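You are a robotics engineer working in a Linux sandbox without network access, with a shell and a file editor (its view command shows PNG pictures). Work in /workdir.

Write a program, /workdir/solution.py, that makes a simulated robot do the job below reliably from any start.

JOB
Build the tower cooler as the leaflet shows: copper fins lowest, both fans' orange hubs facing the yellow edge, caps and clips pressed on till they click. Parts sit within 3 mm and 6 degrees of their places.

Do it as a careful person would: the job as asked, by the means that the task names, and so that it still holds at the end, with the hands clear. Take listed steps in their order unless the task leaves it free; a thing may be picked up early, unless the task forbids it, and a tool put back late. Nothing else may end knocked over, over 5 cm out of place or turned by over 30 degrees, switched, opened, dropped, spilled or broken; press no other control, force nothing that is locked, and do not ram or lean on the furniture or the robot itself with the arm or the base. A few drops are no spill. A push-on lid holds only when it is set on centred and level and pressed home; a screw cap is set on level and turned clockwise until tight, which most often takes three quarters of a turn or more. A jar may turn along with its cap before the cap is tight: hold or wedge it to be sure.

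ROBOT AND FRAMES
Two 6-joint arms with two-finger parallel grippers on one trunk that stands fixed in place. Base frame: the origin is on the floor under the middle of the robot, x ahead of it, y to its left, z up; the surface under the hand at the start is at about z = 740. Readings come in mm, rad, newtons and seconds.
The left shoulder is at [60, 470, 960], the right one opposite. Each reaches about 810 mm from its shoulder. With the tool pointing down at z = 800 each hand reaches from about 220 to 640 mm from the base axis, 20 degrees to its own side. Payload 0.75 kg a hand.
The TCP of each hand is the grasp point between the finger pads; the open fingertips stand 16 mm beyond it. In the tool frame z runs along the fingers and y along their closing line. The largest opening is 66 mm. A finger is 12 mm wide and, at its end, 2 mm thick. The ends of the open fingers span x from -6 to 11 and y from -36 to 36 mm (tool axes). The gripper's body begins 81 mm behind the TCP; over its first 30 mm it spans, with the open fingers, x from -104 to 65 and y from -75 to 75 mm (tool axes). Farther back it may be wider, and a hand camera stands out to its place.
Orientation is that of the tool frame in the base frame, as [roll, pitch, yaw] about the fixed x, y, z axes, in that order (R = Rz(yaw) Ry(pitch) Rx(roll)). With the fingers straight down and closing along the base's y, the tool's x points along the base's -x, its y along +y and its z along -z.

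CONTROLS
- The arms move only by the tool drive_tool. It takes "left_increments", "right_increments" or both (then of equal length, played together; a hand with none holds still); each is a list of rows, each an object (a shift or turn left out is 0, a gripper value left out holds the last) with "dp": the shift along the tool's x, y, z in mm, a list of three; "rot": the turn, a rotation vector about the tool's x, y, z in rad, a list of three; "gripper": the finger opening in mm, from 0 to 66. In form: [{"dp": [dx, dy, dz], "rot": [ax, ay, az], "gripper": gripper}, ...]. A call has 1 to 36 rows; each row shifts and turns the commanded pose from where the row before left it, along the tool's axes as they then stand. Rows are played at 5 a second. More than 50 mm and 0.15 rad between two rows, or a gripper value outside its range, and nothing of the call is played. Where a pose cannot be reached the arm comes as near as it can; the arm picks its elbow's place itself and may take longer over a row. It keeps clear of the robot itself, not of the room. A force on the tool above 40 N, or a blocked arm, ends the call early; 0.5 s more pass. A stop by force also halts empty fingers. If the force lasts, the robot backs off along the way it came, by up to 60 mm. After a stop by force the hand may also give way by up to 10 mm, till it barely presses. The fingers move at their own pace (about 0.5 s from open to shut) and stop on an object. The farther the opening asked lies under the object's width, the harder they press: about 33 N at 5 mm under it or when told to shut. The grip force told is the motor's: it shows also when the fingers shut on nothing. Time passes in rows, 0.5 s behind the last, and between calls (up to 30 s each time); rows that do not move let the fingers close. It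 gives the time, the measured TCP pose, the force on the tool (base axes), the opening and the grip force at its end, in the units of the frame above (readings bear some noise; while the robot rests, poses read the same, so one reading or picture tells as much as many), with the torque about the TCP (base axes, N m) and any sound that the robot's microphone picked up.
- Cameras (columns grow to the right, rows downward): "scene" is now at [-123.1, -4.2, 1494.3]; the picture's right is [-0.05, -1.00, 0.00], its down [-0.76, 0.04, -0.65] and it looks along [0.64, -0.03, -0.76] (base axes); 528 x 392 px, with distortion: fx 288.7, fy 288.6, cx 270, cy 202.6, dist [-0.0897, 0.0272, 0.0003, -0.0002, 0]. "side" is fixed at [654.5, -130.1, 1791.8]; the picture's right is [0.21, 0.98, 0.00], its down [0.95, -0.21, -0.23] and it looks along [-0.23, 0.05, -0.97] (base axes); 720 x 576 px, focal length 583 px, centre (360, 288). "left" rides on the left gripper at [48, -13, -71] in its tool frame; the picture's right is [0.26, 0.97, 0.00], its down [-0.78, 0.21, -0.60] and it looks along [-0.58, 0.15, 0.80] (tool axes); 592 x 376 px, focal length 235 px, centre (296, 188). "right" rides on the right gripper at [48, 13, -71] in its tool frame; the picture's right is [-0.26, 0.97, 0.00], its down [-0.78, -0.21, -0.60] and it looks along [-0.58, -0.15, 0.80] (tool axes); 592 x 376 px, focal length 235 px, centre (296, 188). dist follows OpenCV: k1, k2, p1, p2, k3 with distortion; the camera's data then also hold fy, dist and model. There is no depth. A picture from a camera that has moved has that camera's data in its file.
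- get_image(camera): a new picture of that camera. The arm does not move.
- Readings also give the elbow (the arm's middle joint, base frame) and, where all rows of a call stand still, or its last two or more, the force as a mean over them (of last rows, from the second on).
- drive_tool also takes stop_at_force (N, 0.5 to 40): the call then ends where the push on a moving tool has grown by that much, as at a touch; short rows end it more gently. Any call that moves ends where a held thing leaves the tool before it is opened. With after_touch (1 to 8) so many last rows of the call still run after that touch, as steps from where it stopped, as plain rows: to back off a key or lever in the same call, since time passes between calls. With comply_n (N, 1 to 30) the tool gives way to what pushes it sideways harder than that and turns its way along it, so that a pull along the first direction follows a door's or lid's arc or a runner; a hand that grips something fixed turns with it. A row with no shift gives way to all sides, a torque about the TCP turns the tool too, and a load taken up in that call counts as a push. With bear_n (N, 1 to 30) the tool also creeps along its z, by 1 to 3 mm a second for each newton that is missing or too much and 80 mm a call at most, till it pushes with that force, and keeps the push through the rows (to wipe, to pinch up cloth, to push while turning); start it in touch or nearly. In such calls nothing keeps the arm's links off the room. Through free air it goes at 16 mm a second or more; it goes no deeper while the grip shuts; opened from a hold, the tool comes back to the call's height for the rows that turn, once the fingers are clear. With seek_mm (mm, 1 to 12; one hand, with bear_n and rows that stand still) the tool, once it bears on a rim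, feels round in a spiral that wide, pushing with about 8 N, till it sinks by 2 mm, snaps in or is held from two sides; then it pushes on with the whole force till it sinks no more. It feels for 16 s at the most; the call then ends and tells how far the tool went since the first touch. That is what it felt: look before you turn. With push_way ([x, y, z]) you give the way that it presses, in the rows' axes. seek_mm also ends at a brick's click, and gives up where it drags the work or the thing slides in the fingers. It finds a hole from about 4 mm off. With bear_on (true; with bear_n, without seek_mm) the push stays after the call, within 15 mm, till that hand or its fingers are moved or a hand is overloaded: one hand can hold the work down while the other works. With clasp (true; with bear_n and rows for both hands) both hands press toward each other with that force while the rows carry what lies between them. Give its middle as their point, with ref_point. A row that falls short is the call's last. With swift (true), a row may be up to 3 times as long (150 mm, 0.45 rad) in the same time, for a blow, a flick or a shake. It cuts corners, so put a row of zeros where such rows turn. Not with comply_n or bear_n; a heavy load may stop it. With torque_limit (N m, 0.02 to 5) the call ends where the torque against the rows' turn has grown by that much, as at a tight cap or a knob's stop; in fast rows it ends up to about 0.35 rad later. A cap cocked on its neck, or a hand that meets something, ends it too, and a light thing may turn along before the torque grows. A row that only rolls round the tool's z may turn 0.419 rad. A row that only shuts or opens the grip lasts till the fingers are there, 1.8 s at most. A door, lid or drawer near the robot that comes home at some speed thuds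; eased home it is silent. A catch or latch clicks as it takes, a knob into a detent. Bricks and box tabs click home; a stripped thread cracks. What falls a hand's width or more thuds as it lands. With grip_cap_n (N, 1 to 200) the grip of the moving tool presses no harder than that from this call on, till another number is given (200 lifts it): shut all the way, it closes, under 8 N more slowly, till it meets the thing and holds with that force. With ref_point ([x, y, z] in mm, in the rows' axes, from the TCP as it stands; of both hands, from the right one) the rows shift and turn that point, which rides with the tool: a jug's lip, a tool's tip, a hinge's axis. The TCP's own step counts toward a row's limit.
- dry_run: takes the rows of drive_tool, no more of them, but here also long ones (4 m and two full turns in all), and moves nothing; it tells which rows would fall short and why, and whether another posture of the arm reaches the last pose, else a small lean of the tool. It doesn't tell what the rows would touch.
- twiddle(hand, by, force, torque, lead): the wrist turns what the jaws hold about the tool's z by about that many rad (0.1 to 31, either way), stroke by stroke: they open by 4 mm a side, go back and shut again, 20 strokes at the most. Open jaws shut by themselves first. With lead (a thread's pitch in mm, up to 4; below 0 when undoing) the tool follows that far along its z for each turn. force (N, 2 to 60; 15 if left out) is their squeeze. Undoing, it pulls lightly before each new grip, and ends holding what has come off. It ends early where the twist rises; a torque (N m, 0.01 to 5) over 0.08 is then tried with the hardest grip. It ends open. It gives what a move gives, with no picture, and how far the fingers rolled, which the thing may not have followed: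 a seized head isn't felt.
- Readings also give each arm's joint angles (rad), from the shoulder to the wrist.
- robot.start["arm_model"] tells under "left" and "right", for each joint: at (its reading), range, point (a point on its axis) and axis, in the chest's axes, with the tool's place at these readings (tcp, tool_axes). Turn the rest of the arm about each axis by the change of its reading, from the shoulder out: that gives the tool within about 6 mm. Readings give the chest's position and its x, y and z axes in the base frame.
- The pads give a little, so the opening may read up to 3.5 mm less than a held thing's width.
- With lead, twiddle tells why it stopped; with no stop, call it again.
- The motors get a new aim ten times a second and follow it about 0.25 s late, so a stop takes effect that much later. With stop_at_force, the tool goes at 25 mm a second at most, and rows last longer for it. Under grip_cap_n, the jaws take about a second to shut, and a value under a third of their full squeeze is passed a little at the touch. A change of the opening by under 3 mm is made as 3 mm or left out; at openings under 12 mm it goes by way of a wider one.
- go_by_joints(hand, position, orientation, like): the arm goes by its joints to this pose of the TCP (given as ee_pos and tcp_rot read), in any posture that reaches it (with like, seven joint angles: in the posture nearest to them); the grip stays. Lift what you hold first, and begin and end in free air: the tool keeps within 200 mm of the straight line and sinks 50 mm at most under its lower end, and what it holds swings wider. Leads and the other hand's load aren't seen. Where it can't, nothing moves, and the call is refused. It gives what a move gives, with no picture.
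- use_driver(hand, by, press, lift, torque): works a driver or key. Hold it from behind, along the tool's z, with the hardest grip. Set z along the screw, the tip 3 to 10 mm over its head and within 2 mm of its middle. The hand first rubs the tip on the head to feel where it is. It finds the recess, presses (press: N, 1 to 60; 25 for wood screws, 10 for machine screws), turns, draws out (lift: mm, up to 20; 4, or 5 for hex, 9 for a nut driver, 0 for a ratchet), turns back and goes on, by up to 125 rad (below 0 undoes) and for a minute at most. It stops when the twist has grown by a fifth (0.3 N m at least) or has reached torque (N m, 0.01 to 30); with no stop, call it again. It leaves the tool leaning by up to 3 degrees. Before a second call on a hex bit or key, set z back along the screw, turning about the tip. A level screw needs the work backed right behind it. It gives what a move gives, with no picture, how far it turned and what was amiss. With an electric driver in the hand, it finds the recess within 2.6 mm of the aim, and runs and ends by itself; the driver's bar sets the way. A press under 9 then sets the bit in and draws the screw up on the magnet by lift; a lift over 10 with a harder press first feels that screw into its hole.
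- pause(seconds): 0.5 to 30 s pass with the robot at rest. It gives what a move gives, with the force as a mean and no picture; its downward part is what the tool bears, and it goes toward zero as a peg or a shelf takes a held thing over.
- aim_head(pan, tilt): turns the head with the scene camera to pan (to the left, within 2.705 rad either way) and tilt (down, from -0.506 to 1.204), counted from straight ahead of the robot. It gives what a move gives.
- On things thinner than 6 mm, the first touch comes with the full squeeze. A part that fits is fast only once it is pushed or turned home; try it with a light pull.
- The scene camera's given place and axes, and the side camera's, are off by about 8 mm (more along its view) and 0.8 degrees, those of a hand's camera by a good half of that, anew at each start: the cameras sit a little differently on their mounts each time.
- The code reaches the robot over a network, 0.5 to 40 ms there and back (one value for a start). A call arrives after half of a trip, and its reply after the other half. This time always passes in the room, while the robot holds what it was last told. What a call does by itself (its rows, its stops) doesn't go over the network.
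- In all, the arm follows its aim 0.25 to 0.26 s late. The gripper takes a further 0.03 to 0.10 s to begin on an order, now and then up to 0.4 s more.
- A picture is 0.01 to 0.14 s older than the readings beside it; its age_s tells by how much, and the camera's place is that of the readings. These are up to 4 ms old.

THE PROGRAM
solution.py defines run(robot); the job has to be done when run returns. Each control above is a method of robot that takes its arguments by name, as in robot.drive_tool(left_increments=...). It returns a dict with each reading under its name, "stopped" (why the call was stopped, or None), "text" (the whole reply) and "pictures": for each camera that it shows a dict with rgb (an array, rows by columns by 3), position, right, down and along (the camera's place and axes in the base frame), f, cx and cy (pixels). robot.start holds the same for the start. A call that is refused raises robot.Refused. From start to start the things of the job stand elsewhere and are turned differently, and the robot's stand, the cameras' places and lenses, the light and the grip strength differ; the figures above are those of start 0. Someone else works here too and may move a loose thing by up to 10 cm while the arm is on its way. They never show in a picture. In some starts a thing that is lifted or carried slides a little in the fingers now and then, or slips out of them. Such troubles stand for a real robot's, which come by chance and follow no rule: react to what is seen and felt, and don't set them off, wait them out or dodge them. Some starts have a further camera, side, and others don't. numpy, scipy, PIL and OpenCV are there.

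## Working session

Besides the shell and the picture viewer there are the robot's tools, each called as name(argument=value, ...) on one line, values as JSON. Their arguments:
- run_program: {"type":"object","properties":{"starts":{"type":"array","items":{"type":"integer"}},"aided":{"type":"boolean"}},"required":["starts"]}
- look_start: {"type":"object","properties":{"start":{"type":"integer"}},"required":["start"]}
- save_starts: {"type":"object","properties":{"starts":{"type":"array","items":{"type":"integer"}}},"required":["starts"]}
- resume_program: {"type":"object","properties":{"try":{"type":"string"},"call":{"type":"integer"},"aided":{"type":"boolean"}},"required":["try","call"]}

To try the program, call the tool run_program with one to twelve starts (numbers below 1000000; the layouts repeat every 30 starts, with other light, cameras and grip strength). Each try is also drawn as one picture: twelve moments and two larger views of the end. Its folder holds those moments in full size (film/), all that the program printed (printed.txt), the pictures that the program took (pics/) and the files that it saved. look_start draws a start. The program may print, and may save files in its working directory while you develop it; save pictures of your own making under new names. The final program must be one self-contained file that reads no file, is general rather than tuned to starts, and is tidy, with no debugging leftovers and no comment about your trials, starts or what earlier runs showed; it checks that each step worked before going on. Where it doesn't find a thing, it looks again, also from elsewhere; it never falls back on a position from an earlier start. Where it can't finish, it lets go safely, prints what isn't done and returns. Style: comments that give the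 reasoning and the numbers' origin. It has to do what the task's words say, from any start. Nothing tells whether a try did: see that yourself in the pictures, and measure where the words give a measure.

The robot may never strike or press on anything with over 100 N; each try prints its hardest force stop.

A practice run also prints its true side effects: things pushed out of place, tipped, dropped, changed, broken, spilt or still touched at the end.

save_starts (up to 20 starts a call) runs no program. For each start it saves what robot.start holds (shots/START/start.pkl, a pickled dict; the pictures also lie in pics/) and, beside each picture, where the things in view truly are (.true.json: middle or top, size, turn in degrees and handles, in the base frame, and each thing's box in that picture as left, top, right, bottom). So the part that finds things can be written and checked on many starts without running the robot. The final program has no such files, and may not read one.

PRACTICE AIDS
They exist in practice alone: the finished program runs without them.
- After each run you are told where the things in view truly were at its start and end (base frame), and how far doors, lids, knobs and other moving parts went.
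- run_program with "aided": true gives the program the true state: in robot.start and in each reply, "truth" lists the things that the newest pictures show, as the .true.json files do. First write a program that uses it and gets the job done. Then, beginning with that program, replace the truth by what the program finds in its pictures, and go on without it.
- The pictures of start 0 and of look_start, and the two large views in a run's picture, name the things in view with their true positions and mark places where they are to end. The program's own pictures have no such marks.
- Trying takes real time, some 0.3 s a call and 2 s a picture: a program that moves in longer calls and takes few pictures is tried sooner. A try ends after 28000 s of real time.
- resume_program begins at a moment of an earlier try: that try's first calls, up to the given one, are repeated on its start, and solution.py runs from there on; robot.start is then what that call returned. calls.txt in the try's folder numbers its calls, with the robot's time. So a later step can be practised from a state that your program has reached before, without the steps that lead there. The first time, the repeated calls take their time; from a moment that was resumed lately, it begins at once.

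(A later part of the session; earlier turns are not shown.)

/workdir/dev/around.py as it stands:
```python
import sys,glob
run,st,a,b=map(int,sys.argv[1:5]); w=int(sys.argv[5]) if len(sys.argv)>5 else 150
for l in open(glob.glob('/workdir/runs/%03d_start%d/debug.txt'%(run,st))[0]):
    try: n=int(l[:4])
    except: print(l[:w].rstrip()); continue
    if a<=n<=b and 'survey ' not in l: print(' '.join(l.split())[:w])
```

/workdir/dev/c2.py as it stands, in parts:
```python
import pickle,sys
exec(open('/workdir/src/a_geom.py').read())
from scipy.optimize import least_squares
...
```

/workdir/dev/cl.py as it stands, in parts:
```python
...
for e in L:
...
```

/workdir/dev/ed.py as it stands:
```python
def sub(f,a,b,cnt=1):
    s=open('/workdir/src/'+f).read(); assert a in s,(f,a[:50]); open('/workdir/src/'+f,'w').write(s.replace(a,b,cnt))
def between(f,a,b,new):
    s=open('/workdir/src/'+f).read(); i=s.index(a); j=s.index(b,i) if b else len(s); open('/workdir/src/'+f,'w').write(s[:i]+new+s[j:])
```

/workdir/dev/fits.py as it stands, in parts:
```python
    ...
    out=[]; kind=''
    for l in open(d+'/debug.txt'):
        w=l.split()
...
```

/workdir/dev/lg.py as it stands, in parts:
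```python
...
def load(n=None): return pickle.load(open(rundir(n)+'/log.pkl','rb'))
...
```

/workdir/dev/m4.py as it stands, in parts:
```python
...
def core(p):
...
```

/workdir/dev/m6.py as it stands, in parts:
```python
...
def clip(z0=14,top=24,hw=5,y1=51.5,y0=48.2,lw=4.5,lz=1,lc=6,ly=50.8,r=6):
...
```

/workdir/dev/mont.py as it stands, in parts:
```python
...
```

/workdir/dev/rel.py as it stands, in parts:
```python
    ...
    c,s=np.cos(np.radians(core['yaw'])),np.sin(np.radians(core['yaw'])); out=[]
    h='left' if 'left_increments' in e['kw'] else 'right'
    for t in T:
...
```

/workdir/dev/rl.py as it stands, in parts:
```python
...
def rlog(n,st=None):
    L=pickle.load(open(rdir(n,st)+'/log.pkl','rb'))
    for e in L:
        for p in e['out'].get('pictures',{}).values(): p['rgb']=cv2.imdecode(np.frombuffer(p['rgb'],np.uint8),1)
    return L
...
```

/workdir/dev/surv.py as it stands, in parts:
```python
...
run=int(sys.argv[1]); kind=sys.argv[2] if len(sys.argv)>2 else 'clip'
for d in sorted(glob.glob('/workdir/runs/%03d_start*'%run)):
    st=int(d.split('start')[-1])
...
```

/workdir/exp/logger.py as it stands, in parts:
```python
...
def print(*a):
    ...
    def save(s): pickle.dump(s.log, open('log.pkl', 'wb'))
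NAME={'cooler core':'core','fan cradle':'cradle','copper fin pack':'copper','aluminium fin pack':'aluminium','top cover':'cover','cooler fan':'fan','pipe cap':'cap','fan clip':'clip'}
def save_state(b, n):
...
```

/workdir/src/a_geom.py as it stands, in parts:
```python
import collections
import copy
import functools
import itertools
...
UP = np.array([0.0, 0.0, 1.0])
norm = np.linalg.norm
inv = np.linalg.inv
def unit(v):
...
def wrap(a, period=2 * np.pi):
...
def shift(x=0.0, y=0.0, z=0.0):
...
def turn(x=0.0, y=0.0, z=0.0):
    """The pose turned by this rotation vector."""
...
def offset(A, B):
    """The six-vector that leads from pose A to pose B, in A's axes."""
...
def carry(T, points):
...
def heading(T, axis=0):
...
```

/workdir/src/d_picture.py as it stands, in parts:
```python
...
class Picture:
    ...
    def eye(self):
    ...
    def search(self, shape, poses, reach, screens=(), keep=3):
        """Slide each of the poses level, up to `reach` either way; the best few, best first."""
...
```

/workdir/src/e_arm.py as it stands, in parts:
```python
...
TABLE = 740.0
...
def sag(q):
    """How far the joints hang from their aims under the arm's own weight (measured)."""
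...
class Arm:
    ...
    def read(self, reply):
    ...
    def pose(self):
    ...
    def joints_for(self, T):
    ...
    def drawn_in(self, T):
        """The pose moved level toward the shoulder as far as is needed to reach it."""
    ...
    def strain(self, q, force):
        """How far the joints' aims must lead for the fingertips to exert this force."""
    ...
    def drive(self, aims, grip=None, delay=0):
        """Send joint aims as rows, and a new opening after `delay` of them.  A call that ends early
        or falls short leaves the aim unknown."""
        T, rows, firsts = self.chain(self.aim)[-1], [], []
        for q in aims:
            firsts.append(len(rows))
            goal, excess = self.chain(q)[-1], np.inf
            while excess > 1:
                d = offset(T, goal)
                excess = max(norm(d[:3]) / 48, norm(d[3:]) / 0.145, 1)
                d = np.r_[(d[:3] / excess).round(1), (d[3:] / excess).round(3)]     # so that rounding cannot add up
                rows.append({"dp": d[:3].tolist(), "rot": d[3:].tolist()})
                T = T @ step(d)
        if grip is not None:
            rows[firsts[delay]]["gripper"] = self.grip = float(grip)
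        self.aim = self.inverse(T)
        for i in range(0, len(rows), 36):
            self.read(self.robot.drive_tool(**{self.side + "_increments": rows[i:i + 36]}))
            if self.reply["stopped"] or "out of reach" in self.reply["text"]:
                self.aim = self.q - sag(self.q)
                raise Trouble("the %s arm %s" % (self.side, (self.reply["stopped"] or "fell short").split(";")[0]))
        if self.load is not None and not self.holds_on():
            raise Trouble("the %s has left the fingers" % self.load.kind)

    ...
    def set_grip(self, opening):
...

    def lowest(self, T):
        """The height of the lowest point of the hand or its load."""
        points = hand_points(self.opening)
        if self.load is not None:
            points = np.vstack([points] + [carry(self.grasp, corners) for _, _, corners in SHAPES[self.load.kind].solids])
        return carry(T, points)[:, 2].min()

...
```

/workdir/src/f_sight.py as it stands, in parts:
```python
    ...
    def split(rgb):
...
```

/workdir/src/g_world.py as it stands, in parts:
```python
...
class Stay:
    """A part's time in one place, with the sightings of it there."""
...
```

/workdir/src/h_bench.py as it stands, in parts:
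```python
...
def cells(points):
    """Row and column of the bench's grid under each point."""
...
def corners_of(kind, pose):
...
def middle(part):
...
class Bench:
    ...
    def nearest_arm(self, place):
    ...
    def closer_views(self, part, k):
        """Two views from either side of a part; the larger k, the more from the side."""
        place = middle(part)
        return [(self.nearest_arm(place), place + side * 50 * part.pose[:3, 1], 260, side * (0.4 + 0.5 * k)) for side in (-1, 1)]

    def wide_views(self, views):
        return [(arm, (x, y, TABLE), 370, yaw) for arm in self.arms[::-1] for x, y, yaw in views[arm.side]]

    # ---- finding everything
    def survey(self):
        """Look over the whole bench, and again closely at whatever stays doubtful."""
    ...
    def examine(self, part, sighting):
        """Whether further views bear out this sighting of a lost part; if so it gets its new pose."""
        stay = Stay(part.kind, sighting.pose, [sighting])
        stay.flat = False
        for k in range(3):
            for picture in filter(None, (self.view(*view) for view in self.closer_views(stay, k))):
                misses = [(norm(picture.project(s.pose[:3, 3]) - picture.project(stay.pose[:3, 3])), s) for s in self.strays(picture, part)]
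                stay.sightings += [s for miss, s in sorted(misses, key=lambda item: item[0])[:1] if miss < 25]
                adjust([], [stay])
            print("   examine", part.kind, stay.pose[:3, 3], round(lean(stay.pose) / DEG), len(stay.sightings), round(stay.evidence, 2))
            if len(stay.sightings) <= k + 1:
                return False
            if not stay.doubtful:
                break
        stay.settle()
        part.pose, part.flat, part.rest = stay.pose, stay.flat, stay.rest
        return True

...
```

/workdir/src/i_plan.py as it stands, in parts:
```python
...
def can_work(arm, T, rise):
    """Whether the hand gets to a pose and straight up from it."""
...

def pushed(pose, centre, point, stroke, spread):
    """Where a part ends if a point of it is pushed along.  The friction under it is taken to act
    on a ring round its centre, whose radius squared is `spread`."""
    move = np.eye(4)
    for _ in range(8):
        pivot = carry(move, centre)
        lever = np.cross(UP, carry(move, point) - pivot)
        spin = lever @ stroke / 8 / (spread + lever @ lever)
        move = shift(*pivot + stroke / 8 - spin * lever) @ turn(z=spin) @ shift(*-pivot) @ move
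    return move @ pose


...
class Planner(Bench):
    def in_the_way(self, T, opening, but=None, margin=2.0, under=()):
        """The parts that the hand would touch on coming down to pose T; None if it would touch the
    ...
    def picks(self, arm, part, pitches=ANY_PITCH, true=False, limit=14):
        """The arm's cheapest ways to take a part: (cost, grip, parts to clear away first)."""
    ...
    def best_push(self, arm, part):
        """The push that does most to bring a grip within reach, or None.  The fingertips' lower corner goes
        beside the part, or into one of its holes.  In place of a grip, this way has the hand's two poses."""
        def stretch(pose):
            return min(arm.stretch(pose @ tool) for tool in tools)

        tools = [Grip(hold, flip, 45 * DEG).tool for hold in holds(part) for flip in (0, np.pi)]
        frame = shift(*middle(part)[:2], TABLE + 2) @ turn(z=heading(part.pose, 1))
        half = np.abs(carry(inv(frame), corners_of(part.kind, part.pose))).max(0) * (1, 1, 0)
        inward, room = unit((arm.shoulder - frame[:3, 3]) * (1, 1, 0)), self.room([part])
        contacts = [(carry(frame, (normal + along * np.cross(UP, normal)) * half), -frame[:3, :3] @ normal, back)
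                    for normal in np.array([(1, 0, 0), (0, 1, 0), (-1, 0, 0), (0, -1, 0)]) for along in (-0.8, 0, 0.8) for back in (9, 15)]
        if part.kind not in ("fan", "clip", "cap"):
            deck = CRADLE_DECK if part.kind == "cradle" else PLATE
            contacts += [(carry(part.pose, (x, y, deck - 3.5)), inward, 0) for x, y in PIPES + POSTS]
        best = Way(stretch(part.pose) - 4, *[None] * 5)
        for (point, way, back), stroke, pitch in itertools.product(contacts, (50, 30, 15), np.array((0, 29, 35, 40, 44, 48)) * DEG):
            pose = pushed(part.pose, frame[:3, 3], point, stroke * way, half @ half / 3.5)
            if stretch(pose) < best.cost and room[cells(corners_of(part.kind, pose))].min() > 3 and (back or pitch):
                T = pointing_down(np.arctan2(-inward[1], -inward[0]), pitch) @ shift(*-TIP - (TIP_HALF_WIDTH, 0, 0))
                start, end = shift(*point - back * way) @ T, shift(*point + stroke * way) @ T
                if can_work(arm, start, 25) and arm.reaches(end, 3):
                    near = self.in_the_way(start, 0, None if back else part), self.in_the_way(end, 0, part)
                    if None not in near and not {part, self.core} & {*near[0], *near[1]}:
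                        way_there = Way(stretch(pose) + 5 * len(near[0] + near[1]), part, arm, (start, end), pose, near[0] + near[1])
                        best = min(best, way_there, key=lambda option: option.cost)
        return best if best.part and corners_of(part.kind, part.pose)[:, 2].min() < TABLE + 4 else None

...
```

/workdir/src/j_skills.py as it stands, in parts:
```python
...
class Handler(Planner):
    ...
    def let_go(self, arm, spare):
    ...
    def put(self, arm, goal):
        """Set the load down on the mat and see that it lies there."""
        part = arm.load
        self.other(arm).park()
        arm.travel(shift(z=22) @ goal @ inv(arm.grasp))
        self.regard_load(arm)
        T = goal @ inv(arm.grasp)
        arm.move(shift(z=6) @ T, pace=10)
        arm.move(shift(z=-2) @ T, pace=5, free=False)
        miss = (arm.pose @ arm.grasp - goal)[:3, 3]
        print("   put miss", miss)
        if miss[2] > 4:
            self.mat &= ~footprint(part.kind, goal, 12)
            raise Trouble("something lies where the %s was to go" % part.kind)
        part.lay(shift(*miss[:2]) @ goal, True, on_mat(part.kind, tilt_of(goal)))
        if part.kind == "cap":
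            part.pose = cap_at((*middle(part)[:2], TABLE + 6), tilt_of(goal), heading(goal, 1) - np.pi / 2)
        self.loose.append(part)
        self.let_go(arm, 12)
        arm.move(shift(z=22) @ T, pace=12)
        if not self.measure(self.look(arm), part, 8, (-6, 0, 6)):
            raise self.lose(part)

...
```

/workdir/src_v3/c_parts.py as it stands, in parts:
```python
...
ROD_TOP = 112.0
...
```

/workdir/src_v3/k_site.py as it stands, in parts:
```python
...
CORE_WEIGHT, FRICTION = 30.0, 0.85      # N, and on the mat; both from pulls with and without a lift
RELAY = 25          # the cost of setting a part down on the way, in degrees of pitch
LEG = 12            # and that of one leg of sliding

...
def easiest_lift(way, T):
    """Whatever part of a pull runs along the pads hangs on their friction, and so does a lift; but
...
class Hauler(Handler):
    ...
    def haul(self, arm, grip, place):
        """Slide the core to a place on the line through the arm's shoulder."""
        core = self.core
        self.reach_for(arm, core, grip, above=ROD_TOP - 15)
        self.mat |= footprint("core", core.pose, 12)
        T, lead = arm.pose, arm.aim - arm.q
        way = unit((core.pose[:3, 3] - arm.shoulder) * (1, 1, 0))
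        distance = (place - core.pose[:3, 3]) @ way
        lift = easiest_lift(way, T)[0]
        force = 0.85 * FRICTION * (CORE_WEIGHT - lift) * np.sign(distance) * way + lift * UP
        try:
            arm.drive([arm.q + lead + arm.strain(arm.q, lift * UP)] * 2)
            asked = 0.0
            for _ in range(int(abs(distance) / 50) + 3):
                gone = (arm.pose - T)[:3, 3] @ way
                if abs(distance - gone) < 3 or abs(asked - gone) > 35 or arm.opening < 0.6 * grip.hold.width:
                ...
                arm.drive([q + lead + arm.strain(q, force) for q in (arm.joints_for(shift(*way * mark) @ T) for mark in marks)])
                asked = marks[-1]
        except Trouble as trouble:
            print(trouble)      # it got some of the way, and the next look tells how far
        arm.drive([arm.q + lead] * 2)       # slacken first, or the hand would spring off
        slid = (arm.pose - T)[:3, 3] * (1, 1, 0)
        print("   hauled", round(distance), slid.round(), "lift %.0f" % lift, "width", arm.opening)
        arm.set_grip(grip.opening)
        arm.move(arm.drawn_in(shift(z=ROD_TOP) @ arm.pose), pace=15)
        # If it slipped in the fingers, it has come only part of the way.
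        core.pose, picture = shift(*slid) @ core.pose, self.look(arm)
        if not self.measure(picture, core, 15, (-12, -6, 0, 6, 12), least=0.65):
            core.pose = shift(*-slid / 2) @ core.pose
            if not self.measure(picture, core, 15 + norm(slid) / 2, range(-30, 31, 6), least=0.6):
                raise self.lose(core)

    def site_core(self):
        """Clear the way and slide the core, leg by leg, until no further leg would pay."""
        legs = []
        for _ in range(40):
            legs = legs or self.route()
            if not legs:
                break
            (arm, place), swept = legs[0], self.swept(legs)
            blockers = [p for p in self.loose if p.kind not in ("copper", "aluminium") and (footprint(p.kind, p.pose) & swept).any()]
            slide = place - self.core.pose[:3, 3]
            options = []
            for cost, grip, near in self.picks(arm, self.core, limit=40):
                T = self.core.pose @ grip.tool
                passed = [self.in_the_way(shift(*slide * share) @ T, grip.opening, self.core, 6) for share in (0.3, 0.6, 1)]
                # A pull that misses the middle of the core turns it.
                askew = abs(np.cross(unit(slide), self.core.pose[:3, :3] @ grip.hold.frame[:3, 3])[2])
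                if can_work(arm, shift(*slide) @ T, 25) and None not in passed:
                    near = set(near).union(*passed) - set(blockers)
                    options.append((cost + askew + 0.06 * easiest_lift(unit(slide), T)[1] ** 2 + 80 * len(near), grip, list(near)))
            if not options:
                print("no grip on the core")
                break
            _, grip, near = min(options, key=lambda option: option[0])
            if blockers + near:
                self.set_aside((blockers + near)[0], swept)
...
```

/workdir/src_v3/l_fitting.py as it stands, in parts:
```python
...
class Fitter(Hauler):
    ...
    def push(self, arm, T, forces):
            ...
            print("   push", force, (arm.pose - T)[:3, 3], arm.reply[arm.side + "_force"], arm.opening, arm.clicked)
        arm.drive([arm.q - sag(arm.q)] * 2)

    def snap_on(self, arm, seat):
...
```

```bash
cd /workdir && python dev/around.py 26 10 49 92 170; python dev/cl.py 26 10 60 65 | cut -c1-330; python dev/around.py 26 17 125 140 170;  python dev/cl.py 26 17 130 137 | cut -c1-330
```

```text
49 STEP 0 cradle
49 route 2400 -> 127 [('l', array([518., -55.])), ('r', array([ 466., -102.])), ('l', array([414., -28.])), ('r', array([370., -83.])), ('l', array([321., 4.]))]
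51 measure cover 0.97 204 [-0.52 -0.42 0.01 0.02 0.01 -0.05] [1. 1.]
53 measure cover 0.91 203 [-0.17 -0. 0.13 0. -0.04 -0.02] [1. 0.94]
57 pick cover right pitch 0 skew 0 miss [-0.45 0.72 0.32] width 42.8 44.1 33.2
59 load cover 0.83 185 [-0.26 -0.04 0.38 0.22 0.04 0.17]
61 load cover 0.81 185 [-0.04 0.04 0.06 -0.18 -0.01 -0.12]
63 put miss [-1.38 -0.64 -0.39]
64 Once more, as the right arm stopped in row 1 (right hand): the force on the tool passed its limit at 40 N (the readings are from after the stop).
65 route 2400 -> 102 [('l', array([518., -55.])), ('r', array([ 466., -102.])), ('l', array([414., -28.])), ('r', array([370., -83.])), ('l', array([321., 4.]))]
67 measure clip 0.77 260 [-0.12 -1. -0.1 0.09 -1.25 0.17] [1. 1.]
69 measure clip 0.76 219 [-0.63 -0.24 0.15 0.26 0.72 -0.83] [1. 1.]
73 pick clip right pitch 0 skew 0 miss [-0.65 -0.58 -1.13] width 23.5 24 33.1
75 load clip 0.75 179 [-1.14 -0.22 -0.4 -0.18 -0.54 -0.54]
77 load clip 0.78 179 [-0.64 -0.31 -0.14 0.14 -0.03 -0.45]
79 put miss [-0.09 0.8 0.99]
82 measure clip 0.71 230 [ 0.74 0.73 -0.08 0.35 -0.99 -0.17] [1. 0.94]
85 measure core 0.78 538 [-2.95 8.69 -1.27 0.52 0.18 1.48] [0.83 0.5 0.5 ]
87 measure core 0.61 249 [ 0.15 -1.86 1.86 -0.28 -0.01 -0.01] [0.5 0.5 0.5]
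92 pick core left pitch 55 skew 0 miss [-0.61 -1.12 0.49] width 5.7 6 33.4
60 r 28 d [ 213.5 -109.8   15.4] pos [323.3, -326.2, 776.8] F [0.4, 0.4, 0.6] w 42.8 32.5   
61 pic right
62 r 5 d [ 0.5  0.4 14.9] pos [321.6, -326.7, 762.6] F [0.9, 1.0, 0.4] w 42.8 32.3   
63 r 5 d [-5.3  3.8  6.6] pos [321.6, -326.9, 755.8] F [-7.6, -3.2, 12.9] w 42.8 33.0   
64 r 4 d [0. 0. 0.] pos [321.8, -328.4, 755.6] F [-1.1, 0.0, -0.1] w 52.7 0.0  stopped in row 1 (right hand): the force on the tool passed its limit at 40 N (the readings are from after the stop); the commanded pose is now the measured one 
65 r 13 d [  -1.1    1.2 -145.9] pos [317.8, -328.6, 894.8] F [-0.7, 0.8, -2.2] w 52.5 0.1   
125 measure core 0.8 559 [ 1.98 -0.19 -1.25 -0.14 -0.02 -0.17] [1. 0.5 0.83]
127 measure core 0.8 426 [-0.29 -0.08 0.35 0.02 0.01 0.31] [0.67 0.5 0.58]
131 pick core right pitch 40 skew 0 miss [ 0.74 -1.08 1.13] width 39.7 40 25.1
133 the right arm stopped in row 8 (right hand): the held thing left the tool
134 hauled -88 [-40. -23. -0.] lift 8 width 0.0
135 Once more, as the right arm stopped in row 1 (right hand): the force on the tool passed its limit at 44 N (the readings are from after the stop).
136 route 530 -> 34 [('r', array([373., -82.])), ('l', array([323., 5.]))]
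138 measure core 0.33 579 [15.38 -7.16 1.4 0.24 0.11 -2.71] [0.33 0.5 0.17]
138 Once more, as the core is not where it was.
130 r 1 d [5.3 0.8 2.1] pos [418.9, -27.3, 788.4] F [0.6, -0.4, 0.0] w 50.2 0.0   
131 r 4 d [0. 0. 0.] pos [418.3, -26.5, 788.4] F [-1.3, -2.8, 1.2] w 39.7 25.1   
132 r 2 d [-11.9   4.7  -8.3] pos [418.2, -26.3, 788.3] F [-0.5, 0.1, -3.7] w 39.7 24.9   
133 r 8 d [ 41.9 -53.7  -7.1] pos [379.9, -52.2, 789.5] F [-2.3, -2.7, 1.6] w 0.0 19.8  stopped in row 8 (right hand): the held thing left the tool; the commanded pose is now the measured one 
134 r 2 d [ 6.1 -1.6  2.8] pos [379.4, -50.5, 788.8] F [-0.5, -1.3, 1.3] w 0.0 19.2   
135 r 4 d [0. 0. 0.] pos [378.0, -64.2, 788.2] F [-0.3, 0.7, -0.1] w 22.3 0.1  stopped in row 1 (right hand): the force on the tool passed its limit at 44 N (the readings are from after the stop); the commanded pose is now the measured one 
136 r 11 d [-67.9  -6.4 -89.9] pos [375.0, -63.6, 890.5] F [0.2, 0.0, -2.3] w 22.1 0.1   
137 r 5 d [  7.   38.  -18.1] pos [361.8, -25.2, 909.2] F [-2.0, -4.8, 0.8] w 50.2 0.1   
```

```bash
cd /workdir && cat > /tmp/e.py <<'EOF'
exec(open('/workdir/dev/ed.py').read())
f='k_site.py'
between(f,'''        distance = (place - core.pose''','''        arm.move(arm.drawn_in(shift(z=ROD_TOP)''','''        distance = np.clip((place - core.pose[:3, 3]) @ way, -PULL, PULL)
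        lift = easiest_lift(way, T)[0]
        force = 0.85 * FRICTION * (CORE_WEIGHT - lift) * np.sign(distance) * way + lift * UP
        with contextlib.suppress(Trouble):      # if it slips, it has got some of the way, and the next look tells how far
            arm.drive([arm.q + lead + arm.strain(arm.q, lift * UP)] * 2)
            asked = 0.0
            for _ in range(3):
                gone = (arm.pose - T)[:3, 3] @ way
                if abs(distance - gone) < 3 or abs(asked - gone) > 35 or abs(arm.opening - grip.hold.width) > 4:
                    break
                marks = np.linspace(asked, asked + distance - gone, 9)[1:]
                arm.drive([q + lead + arm.strain(q, force) for q in (arm.joints_for(shift(*way * mark) @ T) for mark in marks)])
                asked = marks[-1]
        with contextlib.suppress(Trouble):
            arm.drive([arm.q + lead] * 2)       # slacken first, or the hand would spring off
        slid = (arm.pose - T)[:3, 3] * (1, 1, 0)
        print("   hauled", round(distance), slid.round(), "lift %.0f" % lift, "width", arm.opening)
        arm.set_grip(min(grip.opening, arm.opening + grip.hold.spare))
''')
sub(f,'''LEG = 12 ''','''PULL = 50.0         # the core creeps through the pads, so it is gripped afresh after this far
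LEG = 12 ''')
sub(f,'"""Slide the core to a place on the line through the arm\'s shoulder."""','"""Slide the core toward a place on the line through the arm\'s shoulder."""')
between(f,'''            slide = place - self.core.pose[:3, 3]''','''            if not options:''','''            slide = place - self.core.pose[:3, 3]
            slide, room, options = slide * min(1, PULL / norm(slide)), self.room([self.core]), []
            for cost, grip, near in self.picks(arm, self.core, limit=40):
                T, point = self.core.pose @ grip.tool, carry(self.core.pose, grip.hold.frame[:3, 3])
                passed = [self.in_the_way(shift(*slide * share) @ T, grip.opening, self.core, 6) for share in (0.5, 1)]
                # A pull that misses the middle of the core turns it, and a corner may swing into something.
                after = pushed("core", self.core.pose, point, slide)
                cost += 150 * abs(offset(self.core.pose, after)[5]) + 50 * (room[cells(corners_of("core", after))].min() < 2)
                if can_work(arm, shift(*slide) @ T, 25) and None not in passed:
                    near = set(near).union(*passed) - set(blockers)
                    options.append((cost + 0.06 * easiest_lift(unit(slide), T)[1] ** 2 + 80 * len(near), grip, list(near)))
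''')
sub(f,'for _ in range(40):','for _ in range(50):')
sub('a_geom.py','import copy\n','import contextlib\nimport copy\n')
f='i_plan.py'
between(f,'def pushed(','    for _ in range(8):','''def half_size(kind, pose):
    """A level frame on the mat under a part's middle, and the part's half length and half width in it."""
    corners = corners_of(kind, pose)
    frame = shift(*(corners.min(0) + corners.max(0))[:2] / 2, TABLE + 2) @ turn(z=heading(pose, 1))
    return frame, np.abs(carry(inv(frame), corners)).max(0) * (1, 1, 0)


def pushed(kind, pose, point, stroke):
    """Where a part ends if a point of it is pushed along.  The friction under it is taken to act
    on a ring at the mean distance of its underside from its middle."""
    frame, half = half_size(kind, pose)
    centre, spread, move = frame[:3, 3], half @ half / 3.5, np.eye(4)
''')
between(f,'''        frame = shift(*middle(part)[:2], TABLE + 2)''','''        inward, room''','''        frame, half = half_size(part.kind, part.pose)
''')
sub(f,'pushed(part.pose, frame[:3, 3], point, stroke * way, half @ half / 3.5)','pushed(part.kind, part.pose, point, stroke * way)')
sub('e_arm.py','''    def lowest(self''','''    def relax(self):
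        """Stop pressing on whatever is touched."""
        self.drive([self.q - sag(self.q)] * 2)

    def lowest(self''')
sub('l_fitting.py','        arm.drive([arm.q - sag(arm.q)] * 2)\n','        arm.relax()\n')
sub('j_skills.py','''        self.loose.append(part)
        self.let_go(arm, 12)''','''        arm.relax()
        self.loose.append(part)
        self.let_go(arm, 12)''')
EOF
python /tmp/e.py; ./mk.sh exp/full.py; python dev/around.py 26 10 780 803 150 | tail -14;  python dev/around.py 25 1 540 590 150 | head -30
```

```text
780 measure core 0.79 399 [ 0.08 0.22 0.24 0. -0.02 0.02] [0. 0.71 0.58]
784 hover h 6 miss [0.33 0.17 5.72]
785 sinks to 5.0: 4.5 [ 0.38 -0.8 0.16 -0.13 -0.03] False
786 stir 4.5 -> 2.1 [-0.21 -0.75] [1.5, -0.7, 2.7] False
787 push 6 [-0.08 -0.56 2.04] [1.3, 0.2, 8.1] 8.8 False
788 push 9 [-0.08 -0.46 2.04] [-0.3, -0.1, 10.1] 8.8 False
789 heard: snap
789 push 12 [ 0.02 -0.57 1.05] [2.8, -3.9, 14.1] 8.8 True
791 STEP 15 clip
794 measure clip 0.81 288 [-0.48 -0.28 -0.1 -0.04 1.66 0.21] [1. 0.78]
796 measure clip 0.76 285 [-4.71 -0.25 -0.12 0.46 2.32 5.19] [1. 0.78]
798 Once more, as the right arm cannot reach a pose.
801 measure clip 0.79 288 [-2.42 1.78 0.07 -0.01 0.18 0.92] [1. 1.]
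803 measure clip 0.8 211 [ 2.04 2.53 0.02 -0.11 -0.83 -3.09] [0.95 0.83]
543 pick fan right pitch 0 skew 0 miss [-0.49 0.39 0.53] width 24.1 25 32.7
544 Once more, as the right arm stopped in row 7 (right hand): the held thing left the tool.
552 examine fan [ 339.3 -441.21 739.77] 0 2 0.65
556 examine fan [ 339.3 -441.32 739.97] 0 3 0.84
560 examine fan [ 339.3 -441.32 739.97] 0 3 0.84
564 examine fan [ 356.05 -385.81 745.29] 5 2 0.43
568 examine fan [ 356.05 -385.77 745.25] 5 3 0.65
572 examine fan [ 356.05 -385.77 745.25] 5 3 0.65
578 examine fan [ 338.77 -441.37 739.29] 1 2 0.59
582 examine fan [ 339.01 -441.51 739.25] 0 3 0.78
584 measure fan 0.96 186 [ 0.09 0.12 0.55 -0.01 -0.13 -0.02] [0.86 0.72]
586 measure fan 0.99 128 [ 0.18 -0.34 0.25 -0.02 -0.17 -0.03] [1. 0.67]
590 pick fan right pitch 0 skew 0 miss [-0.21 0.55 -0.28] width 24.1 25 33.5
```

```bash
cd /workdir && cat > dev/drops.py <<'EOF'
"""drops.py RUN...: every loss of a load"""
import sys,re,os; sys.path.insert(0,'/workdir/dev')
from rl import *
for n in map(int,sys.argv[1:]):
  for d in sorted(glob.glob('/workdir/runs/%03d_start*'%n)):
    if not os.path.exists(d+'/log.pkl'): continue
    L=pickle.load(open(d+'/log.pkl','rb')); kind={}; 
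    for l in open(d+'/debug.txt'):
        m=re.match(r' *(\d+) +pick (\w+)',l)
        if m: kind[int(m[1])]=m[2]
    for i,e in enumerate(L):
        o=e['out']
        if o.get('stopped') and 'left the tool' in o['stopped']:
            k=max(c for c in kind if c<=e['n']); h='left' if 'left_increments' in e['kw'] else 'right'
            if kind[k]=='core': continue
            p=np.array(o[h+'_ee_pos']); rows=len(e['kw'][h+'_increments'])
            T=[t for f in L[i:i+6] for t in f['out'].get('truth') or [] if kind[k].replace('cap','pipe cap') in t['name'] and ('fan'!=kind[k] or t['name']=='cooler fan')][-4:]
            t=min(T,key=lambda t:np.linalg.norm(np.array(t['centre'][:2])-p[:2])) if T else None
            print(n,d.split('start')[-1],'call',e['n'],kind[k],'+%d'%(e['n']-k),re.search(r'row \d+',o['stopped'])[0],'of',rows,p.round(),'->',t and (t['centre'],t['tilt']))
EOF
python dev/drops.py 19 20 21 22 23 24 25 26 | cut -c1-170; for n in 023 025 026; do for d in runs/${n}_start*; do echo -n "$d $(grep -c LOAD $d/debug.txt) | "; done; echo; done | sed 's#runs/##g'
```

```text
023_start16 0 | 023_start18 7 | 023_start29 1 | 023_start5 2 | 
025_start0 2 | 025_start1 3 | 025_start2 0 | 025_start3 3 | 025_start4 2 | 025_start6 2 | 025_start7 3 | 025_start8 2 | 
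026_start10 3 | 026_start11 1 | 026_start12 5 | 026_start13 2 | 026_start14 6 | 026_start15 0 | 026_start17 0 | 026_start2 12 | 026_start7 6 | 026_start9 4 | Traceback (most recent call last):
  File "/workdir/dev/drops.py", line 8, in <module>
    for l in open(d+'/debug.txt'):
             ~~~~^^^^^^^^^^^^^^^^
FileNotFoundError: [Errno 2] No such file or directory: '/workdir/runs/019_start18/debug.txt'
```

```bash
cd /workdir && python dev/drops.py 21 22 23 24 25 26 2>&1 | cut -c1-170; for n in 025 026; do for d in runs/${n}_start*; do grep -H "LOAD" $d/debug.txt | grep -v clip | sed 's#runs/##; s#/debug.txt:##; s/  */ /g' | awk '{k=$1" "$2; a[k]=$0} END{for(k in a)print a[k]}' | sort -k2 -n; done; done | cut -c1-110
```

```text
23 18 call 820 clip +1 row 7 of 7 [ 490. -406.  783.] -> ([466.0, -381.0, 750.0], 90)
Traceback (most recent call last):
  File "/workdir/dev/drops.py", line 14, in <module>
    k=max(c for c in kind if c<=e['n']); h='left' if 'left_increments' in e['kw'] else 'right'
ValueError: max() iterable argument is empty
025_start0 291 LOAD cover 0.74 187 [-2.03 0.44 0.88 -0.23 -0.05 -4.87]
025_start1 64 LOAD fan 0.98 163 [-2.38 -0.52 2.79 -0.41 0.42 -0.15]
025_start1 66 LOAD fan 0.99 106 [ 0.09 0.21 0.09 0.14 -0.06 -0.08]
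025_start1 380 LOAD aluminium 0.88 176 [-0.04 -0.09 -4.78 -0.39 -0.23 0.02]
025_start3 581 LOAD fan 0.92 122 [-5.32 -0.12 0.34 -0.11 4.08 -0.22]
025_start3 619 LOAD fan 0.95 159 [-2.08 0.16 0.12 0.12 1.57 -0.35]
025_start4 470 LOAD cap 0.92 24 [ 0. 0.02 3.56 -0.04 1. 0.03]
025_start6 237 LOAD aluminium 0.92 188 [-2.01 0. 1.8 0.15 0.45 -0.14]
025_start6 436 LOAD cap 0.91 24 [ 0.04 -0.07 3.87 0.02 -0.83 -0.01]
025_start7 85 LOAD cap 0.88 32 [ 0.92 -0.12 4.64 0.06 -0.93 -0.02]
025_start7 430 LOAD cap 0.93 29 [-0.59 0.18 3.36 -0.05 0.53 -0.01]
026_start10 422 LOAD cap 0.9 31 [-1.61 0.52 3.36 -0.04 0.12 0.06]
026_start12 428 LOAD cover 0.81 185 [-2.59 0.15 1.43 -0.06 0.03 -1.55]
026_start13 209 LOAD cradle 0.57 224 [ 1.61 -0.74 0.5 -0.65 0.67 -1.28]
026_start13 211 LOAD cradle 0.79 226 [ 3.25 0.54 -1.21 0.48 -0.68 -0.53]
026_start14 391 LOAD cap 0.88 28 [-1.44 -0.02 3.69 -0.04 0.29 0.01]
026_start14 439 LOAD cap 0.84 21 [-1.7 0.03 4.68 -0.04 -0.44 0.01]
026_start14 461 LOAD cap 0.89 29 [-2.1 -0.04 3.59 -0.05 1.76 0.03]
026_start2 57 LOAD cradle 0.72 209 [-0.06 -0.15 -4.39 -0.33 1.17 -0.1 ]
026_start2 74 LOAD fan 0.97 83 [ 0.43 -0.45 0.68 -0.27 0.42 0.04]
026_start2 395 LOAD cover 0.88 184 [10.44 -0.38 0.13 0.9 0.57 -2.14]
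026_start2 433 LOAD cap 0.93 31 [-1.67 -0.02 5.06 -0.02 -0.75 -0. ]
026_start2 467 LOAD cap 0.86 35 [-0.47 -0.02 2.42 -0. 0.84 0. ]
026_start2 520 LOAD cap 0.9 27 [-1.22 -0.07 1.68 0.06 0.98 -0.03]
026_start7 465 LOAD cap 0.93 29 [-0.53 0.07 3.96 0.02 1.25 -0. ]
026_start9 300 LOAD cover 0.94 175 [-13.66 0.64 -0.5 -0.01 -0.25 -1.19]
026_start9 501 LOAD fan 0.93 234 [-0.69 0.78 3.2 0.52 0.68 -0.76]
```

```bash
cd /workdir && sed -i 's/k=max(c for c in kind if c<=e\[.n.\]);/k=max([c for c in kind if c<=e["n"]] or [0]); kind[0]="core";/' dev/drops.py && python dev/drops.py 21 22 23 24 25 26 2>&1 | cut -c1-170; python dev/around.py 26 9 288 312 130; python dev/around.py 26 2 388 400 130
```

```text
23 18 call 820 clip +1 row 7 of 7 [ 490. -406.  783.] -> ([466.0, -381.0, 750.0], 90)
25 1 call 261 aluminium +5 row 9 of 9 [ 490. -134.  887.] -> ([484.0, -135.0, 805.0], 0)
25 1 call 316 aluminium +3 row 19 of 19 [309.  19. 783.] -> ([297.0, 16.0, 744.0], 0)
25 1 call 544 fan +1 row 7 of 7 [ 340. -443.  852.] -> ([339.0, -442.0, 780.0], 0)
25 2 call 316 cradle +6 row 14 of 24 [ 428. -322.  978.] -> ([423.0, -369.0, 774.0], 149)
25 6 call 69 cap +3 row 16 of 17 [ 327. -106.  792.] -> ([329.0, -111.0, 746.0], 0)
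25 6 call 286 aluminium +3 row 11 of 20 [429. 155. 898.] -> ([465.0, 204.0, 758.0], 8)
26 17 call 52 cradle +3 row 7 of 28 [458. -97. 907.] -> ([449.0, -87.0, 751.0], 0)
289 measure core 0.82 202 [ 0.72 0.32 -0.09 0.27 -0.08 -0.15] [0.33 0.21 0.42]
289 over_seat aluminium 0.92 112 0 [-0.11 -0.25 1.22 0.11 -0.02 -0.02]
289 STEP 7 cover
292 measure cover 0.97 220 [ 0.21 1.18 0.12 -0.03 -0.06 -0.03] [1. 0.83]
294 measure cover 0.92 219 [-0.16 -0.2 0.11 -0.05 -0.01 0.02] [1. 0.81]
298 pick cover right pitch 40 skew 34 miss [-0.61 -0.15 0.83] width 42.6 44.1 32.0
300 load cover 0.42 178 [-1.09 -0.65 0.75 -0.63 1.97 1.01]
300 LOAD cover 0.81 174 [-11.29 0.08 0.27 -0.27 -0.67 -0.99]
300 LOAD cover 0.94 175 [-13.66 0.64 -0.5 -0.01 -0.25 -1.19]
302 load cover 0.96 176 [-0.36 0.02 -0.12 0.1 0.09 -0. ]
304 put miss [ 0.66 0.07 -0.18]
307 measure cover 0.95 205 [-0.23 -0.22 -0.13 0.05 -0.06 0.03] [1. 0.83]
309 measure cover 0.94 204 [-0.28 -0.06 0.27 -0.04 0.06 -0.2 ] [1. 1.]
311 measure cover 0.84 204 [ 0.11 -0.18 0.16 0.01 -0.04 -0.06] [1. 0.97]
389 measure cover 0.85 201 [-0.22 0.21 0.09 0. -0.05 -0.05] [0.98 0.75]
393 pick cover right pitch 40 skew -24 miss [-2.28 -0.4 0.48] width 42.9 44.1 27.9
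395 load cover 0.21 181 [ 0.32 0.01 0.26 0.82 -0.96 -0.94]
395 LOAD cover 0.36 181 [ 0.82 0.54 0.92 0.89 -2.49 -0.05]
395 LOAD cover 0.53 180 [ 6.4 -0.33 1.87 1.3 1.41 -1.14]
395 LOAD cover 0.88 184 [10.44 -0.38 0.13 0.9 0.57 -2.14]
397 load cover 0.88 184 [-0.02 -0.01 -0.08 0.05 -0.02 0.03]
399 put miss [-0.57 0.68 -0.02]
```

```bash
cd /workdir && cat > /tmp/e.py <<'EOF'
exec(open('/workdir/dev/ed.py').read())
f='h_bench.py'
between(f,'''        place = middle(part)
        return [(self.nearest_arm(place), place + side''','''    def wide_views''','''        place = middle(part)
        arm = self.nearest_arm(place)
        if part.kind == "fan" and k:        # its faces show best at the wide picture's ends
            outward = np.arctan2(*(place - arm.shoulder)[1::-1])
            return [(arm, place + side * (60 + 30 * k) * part.pose[:3, 1], 250, outward + wrap(heading(part.pose) - outward, np.pi)) for side in (-1, 1)]
        return [(arm, place + side * 50 * part.pose[:3, 1], 260, side * (0.4 + 0.5 * k)) for side in (-1, 1)]

''')
sub(f,'if len(stay.sightings) <= k + 1:','if len(stay.sightings) <= k + 1 and stay.evidence < 0.6:')
EOF
python /tmp/e.py; ./mk.sh exp/full.py
```

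```text
(no output)
```

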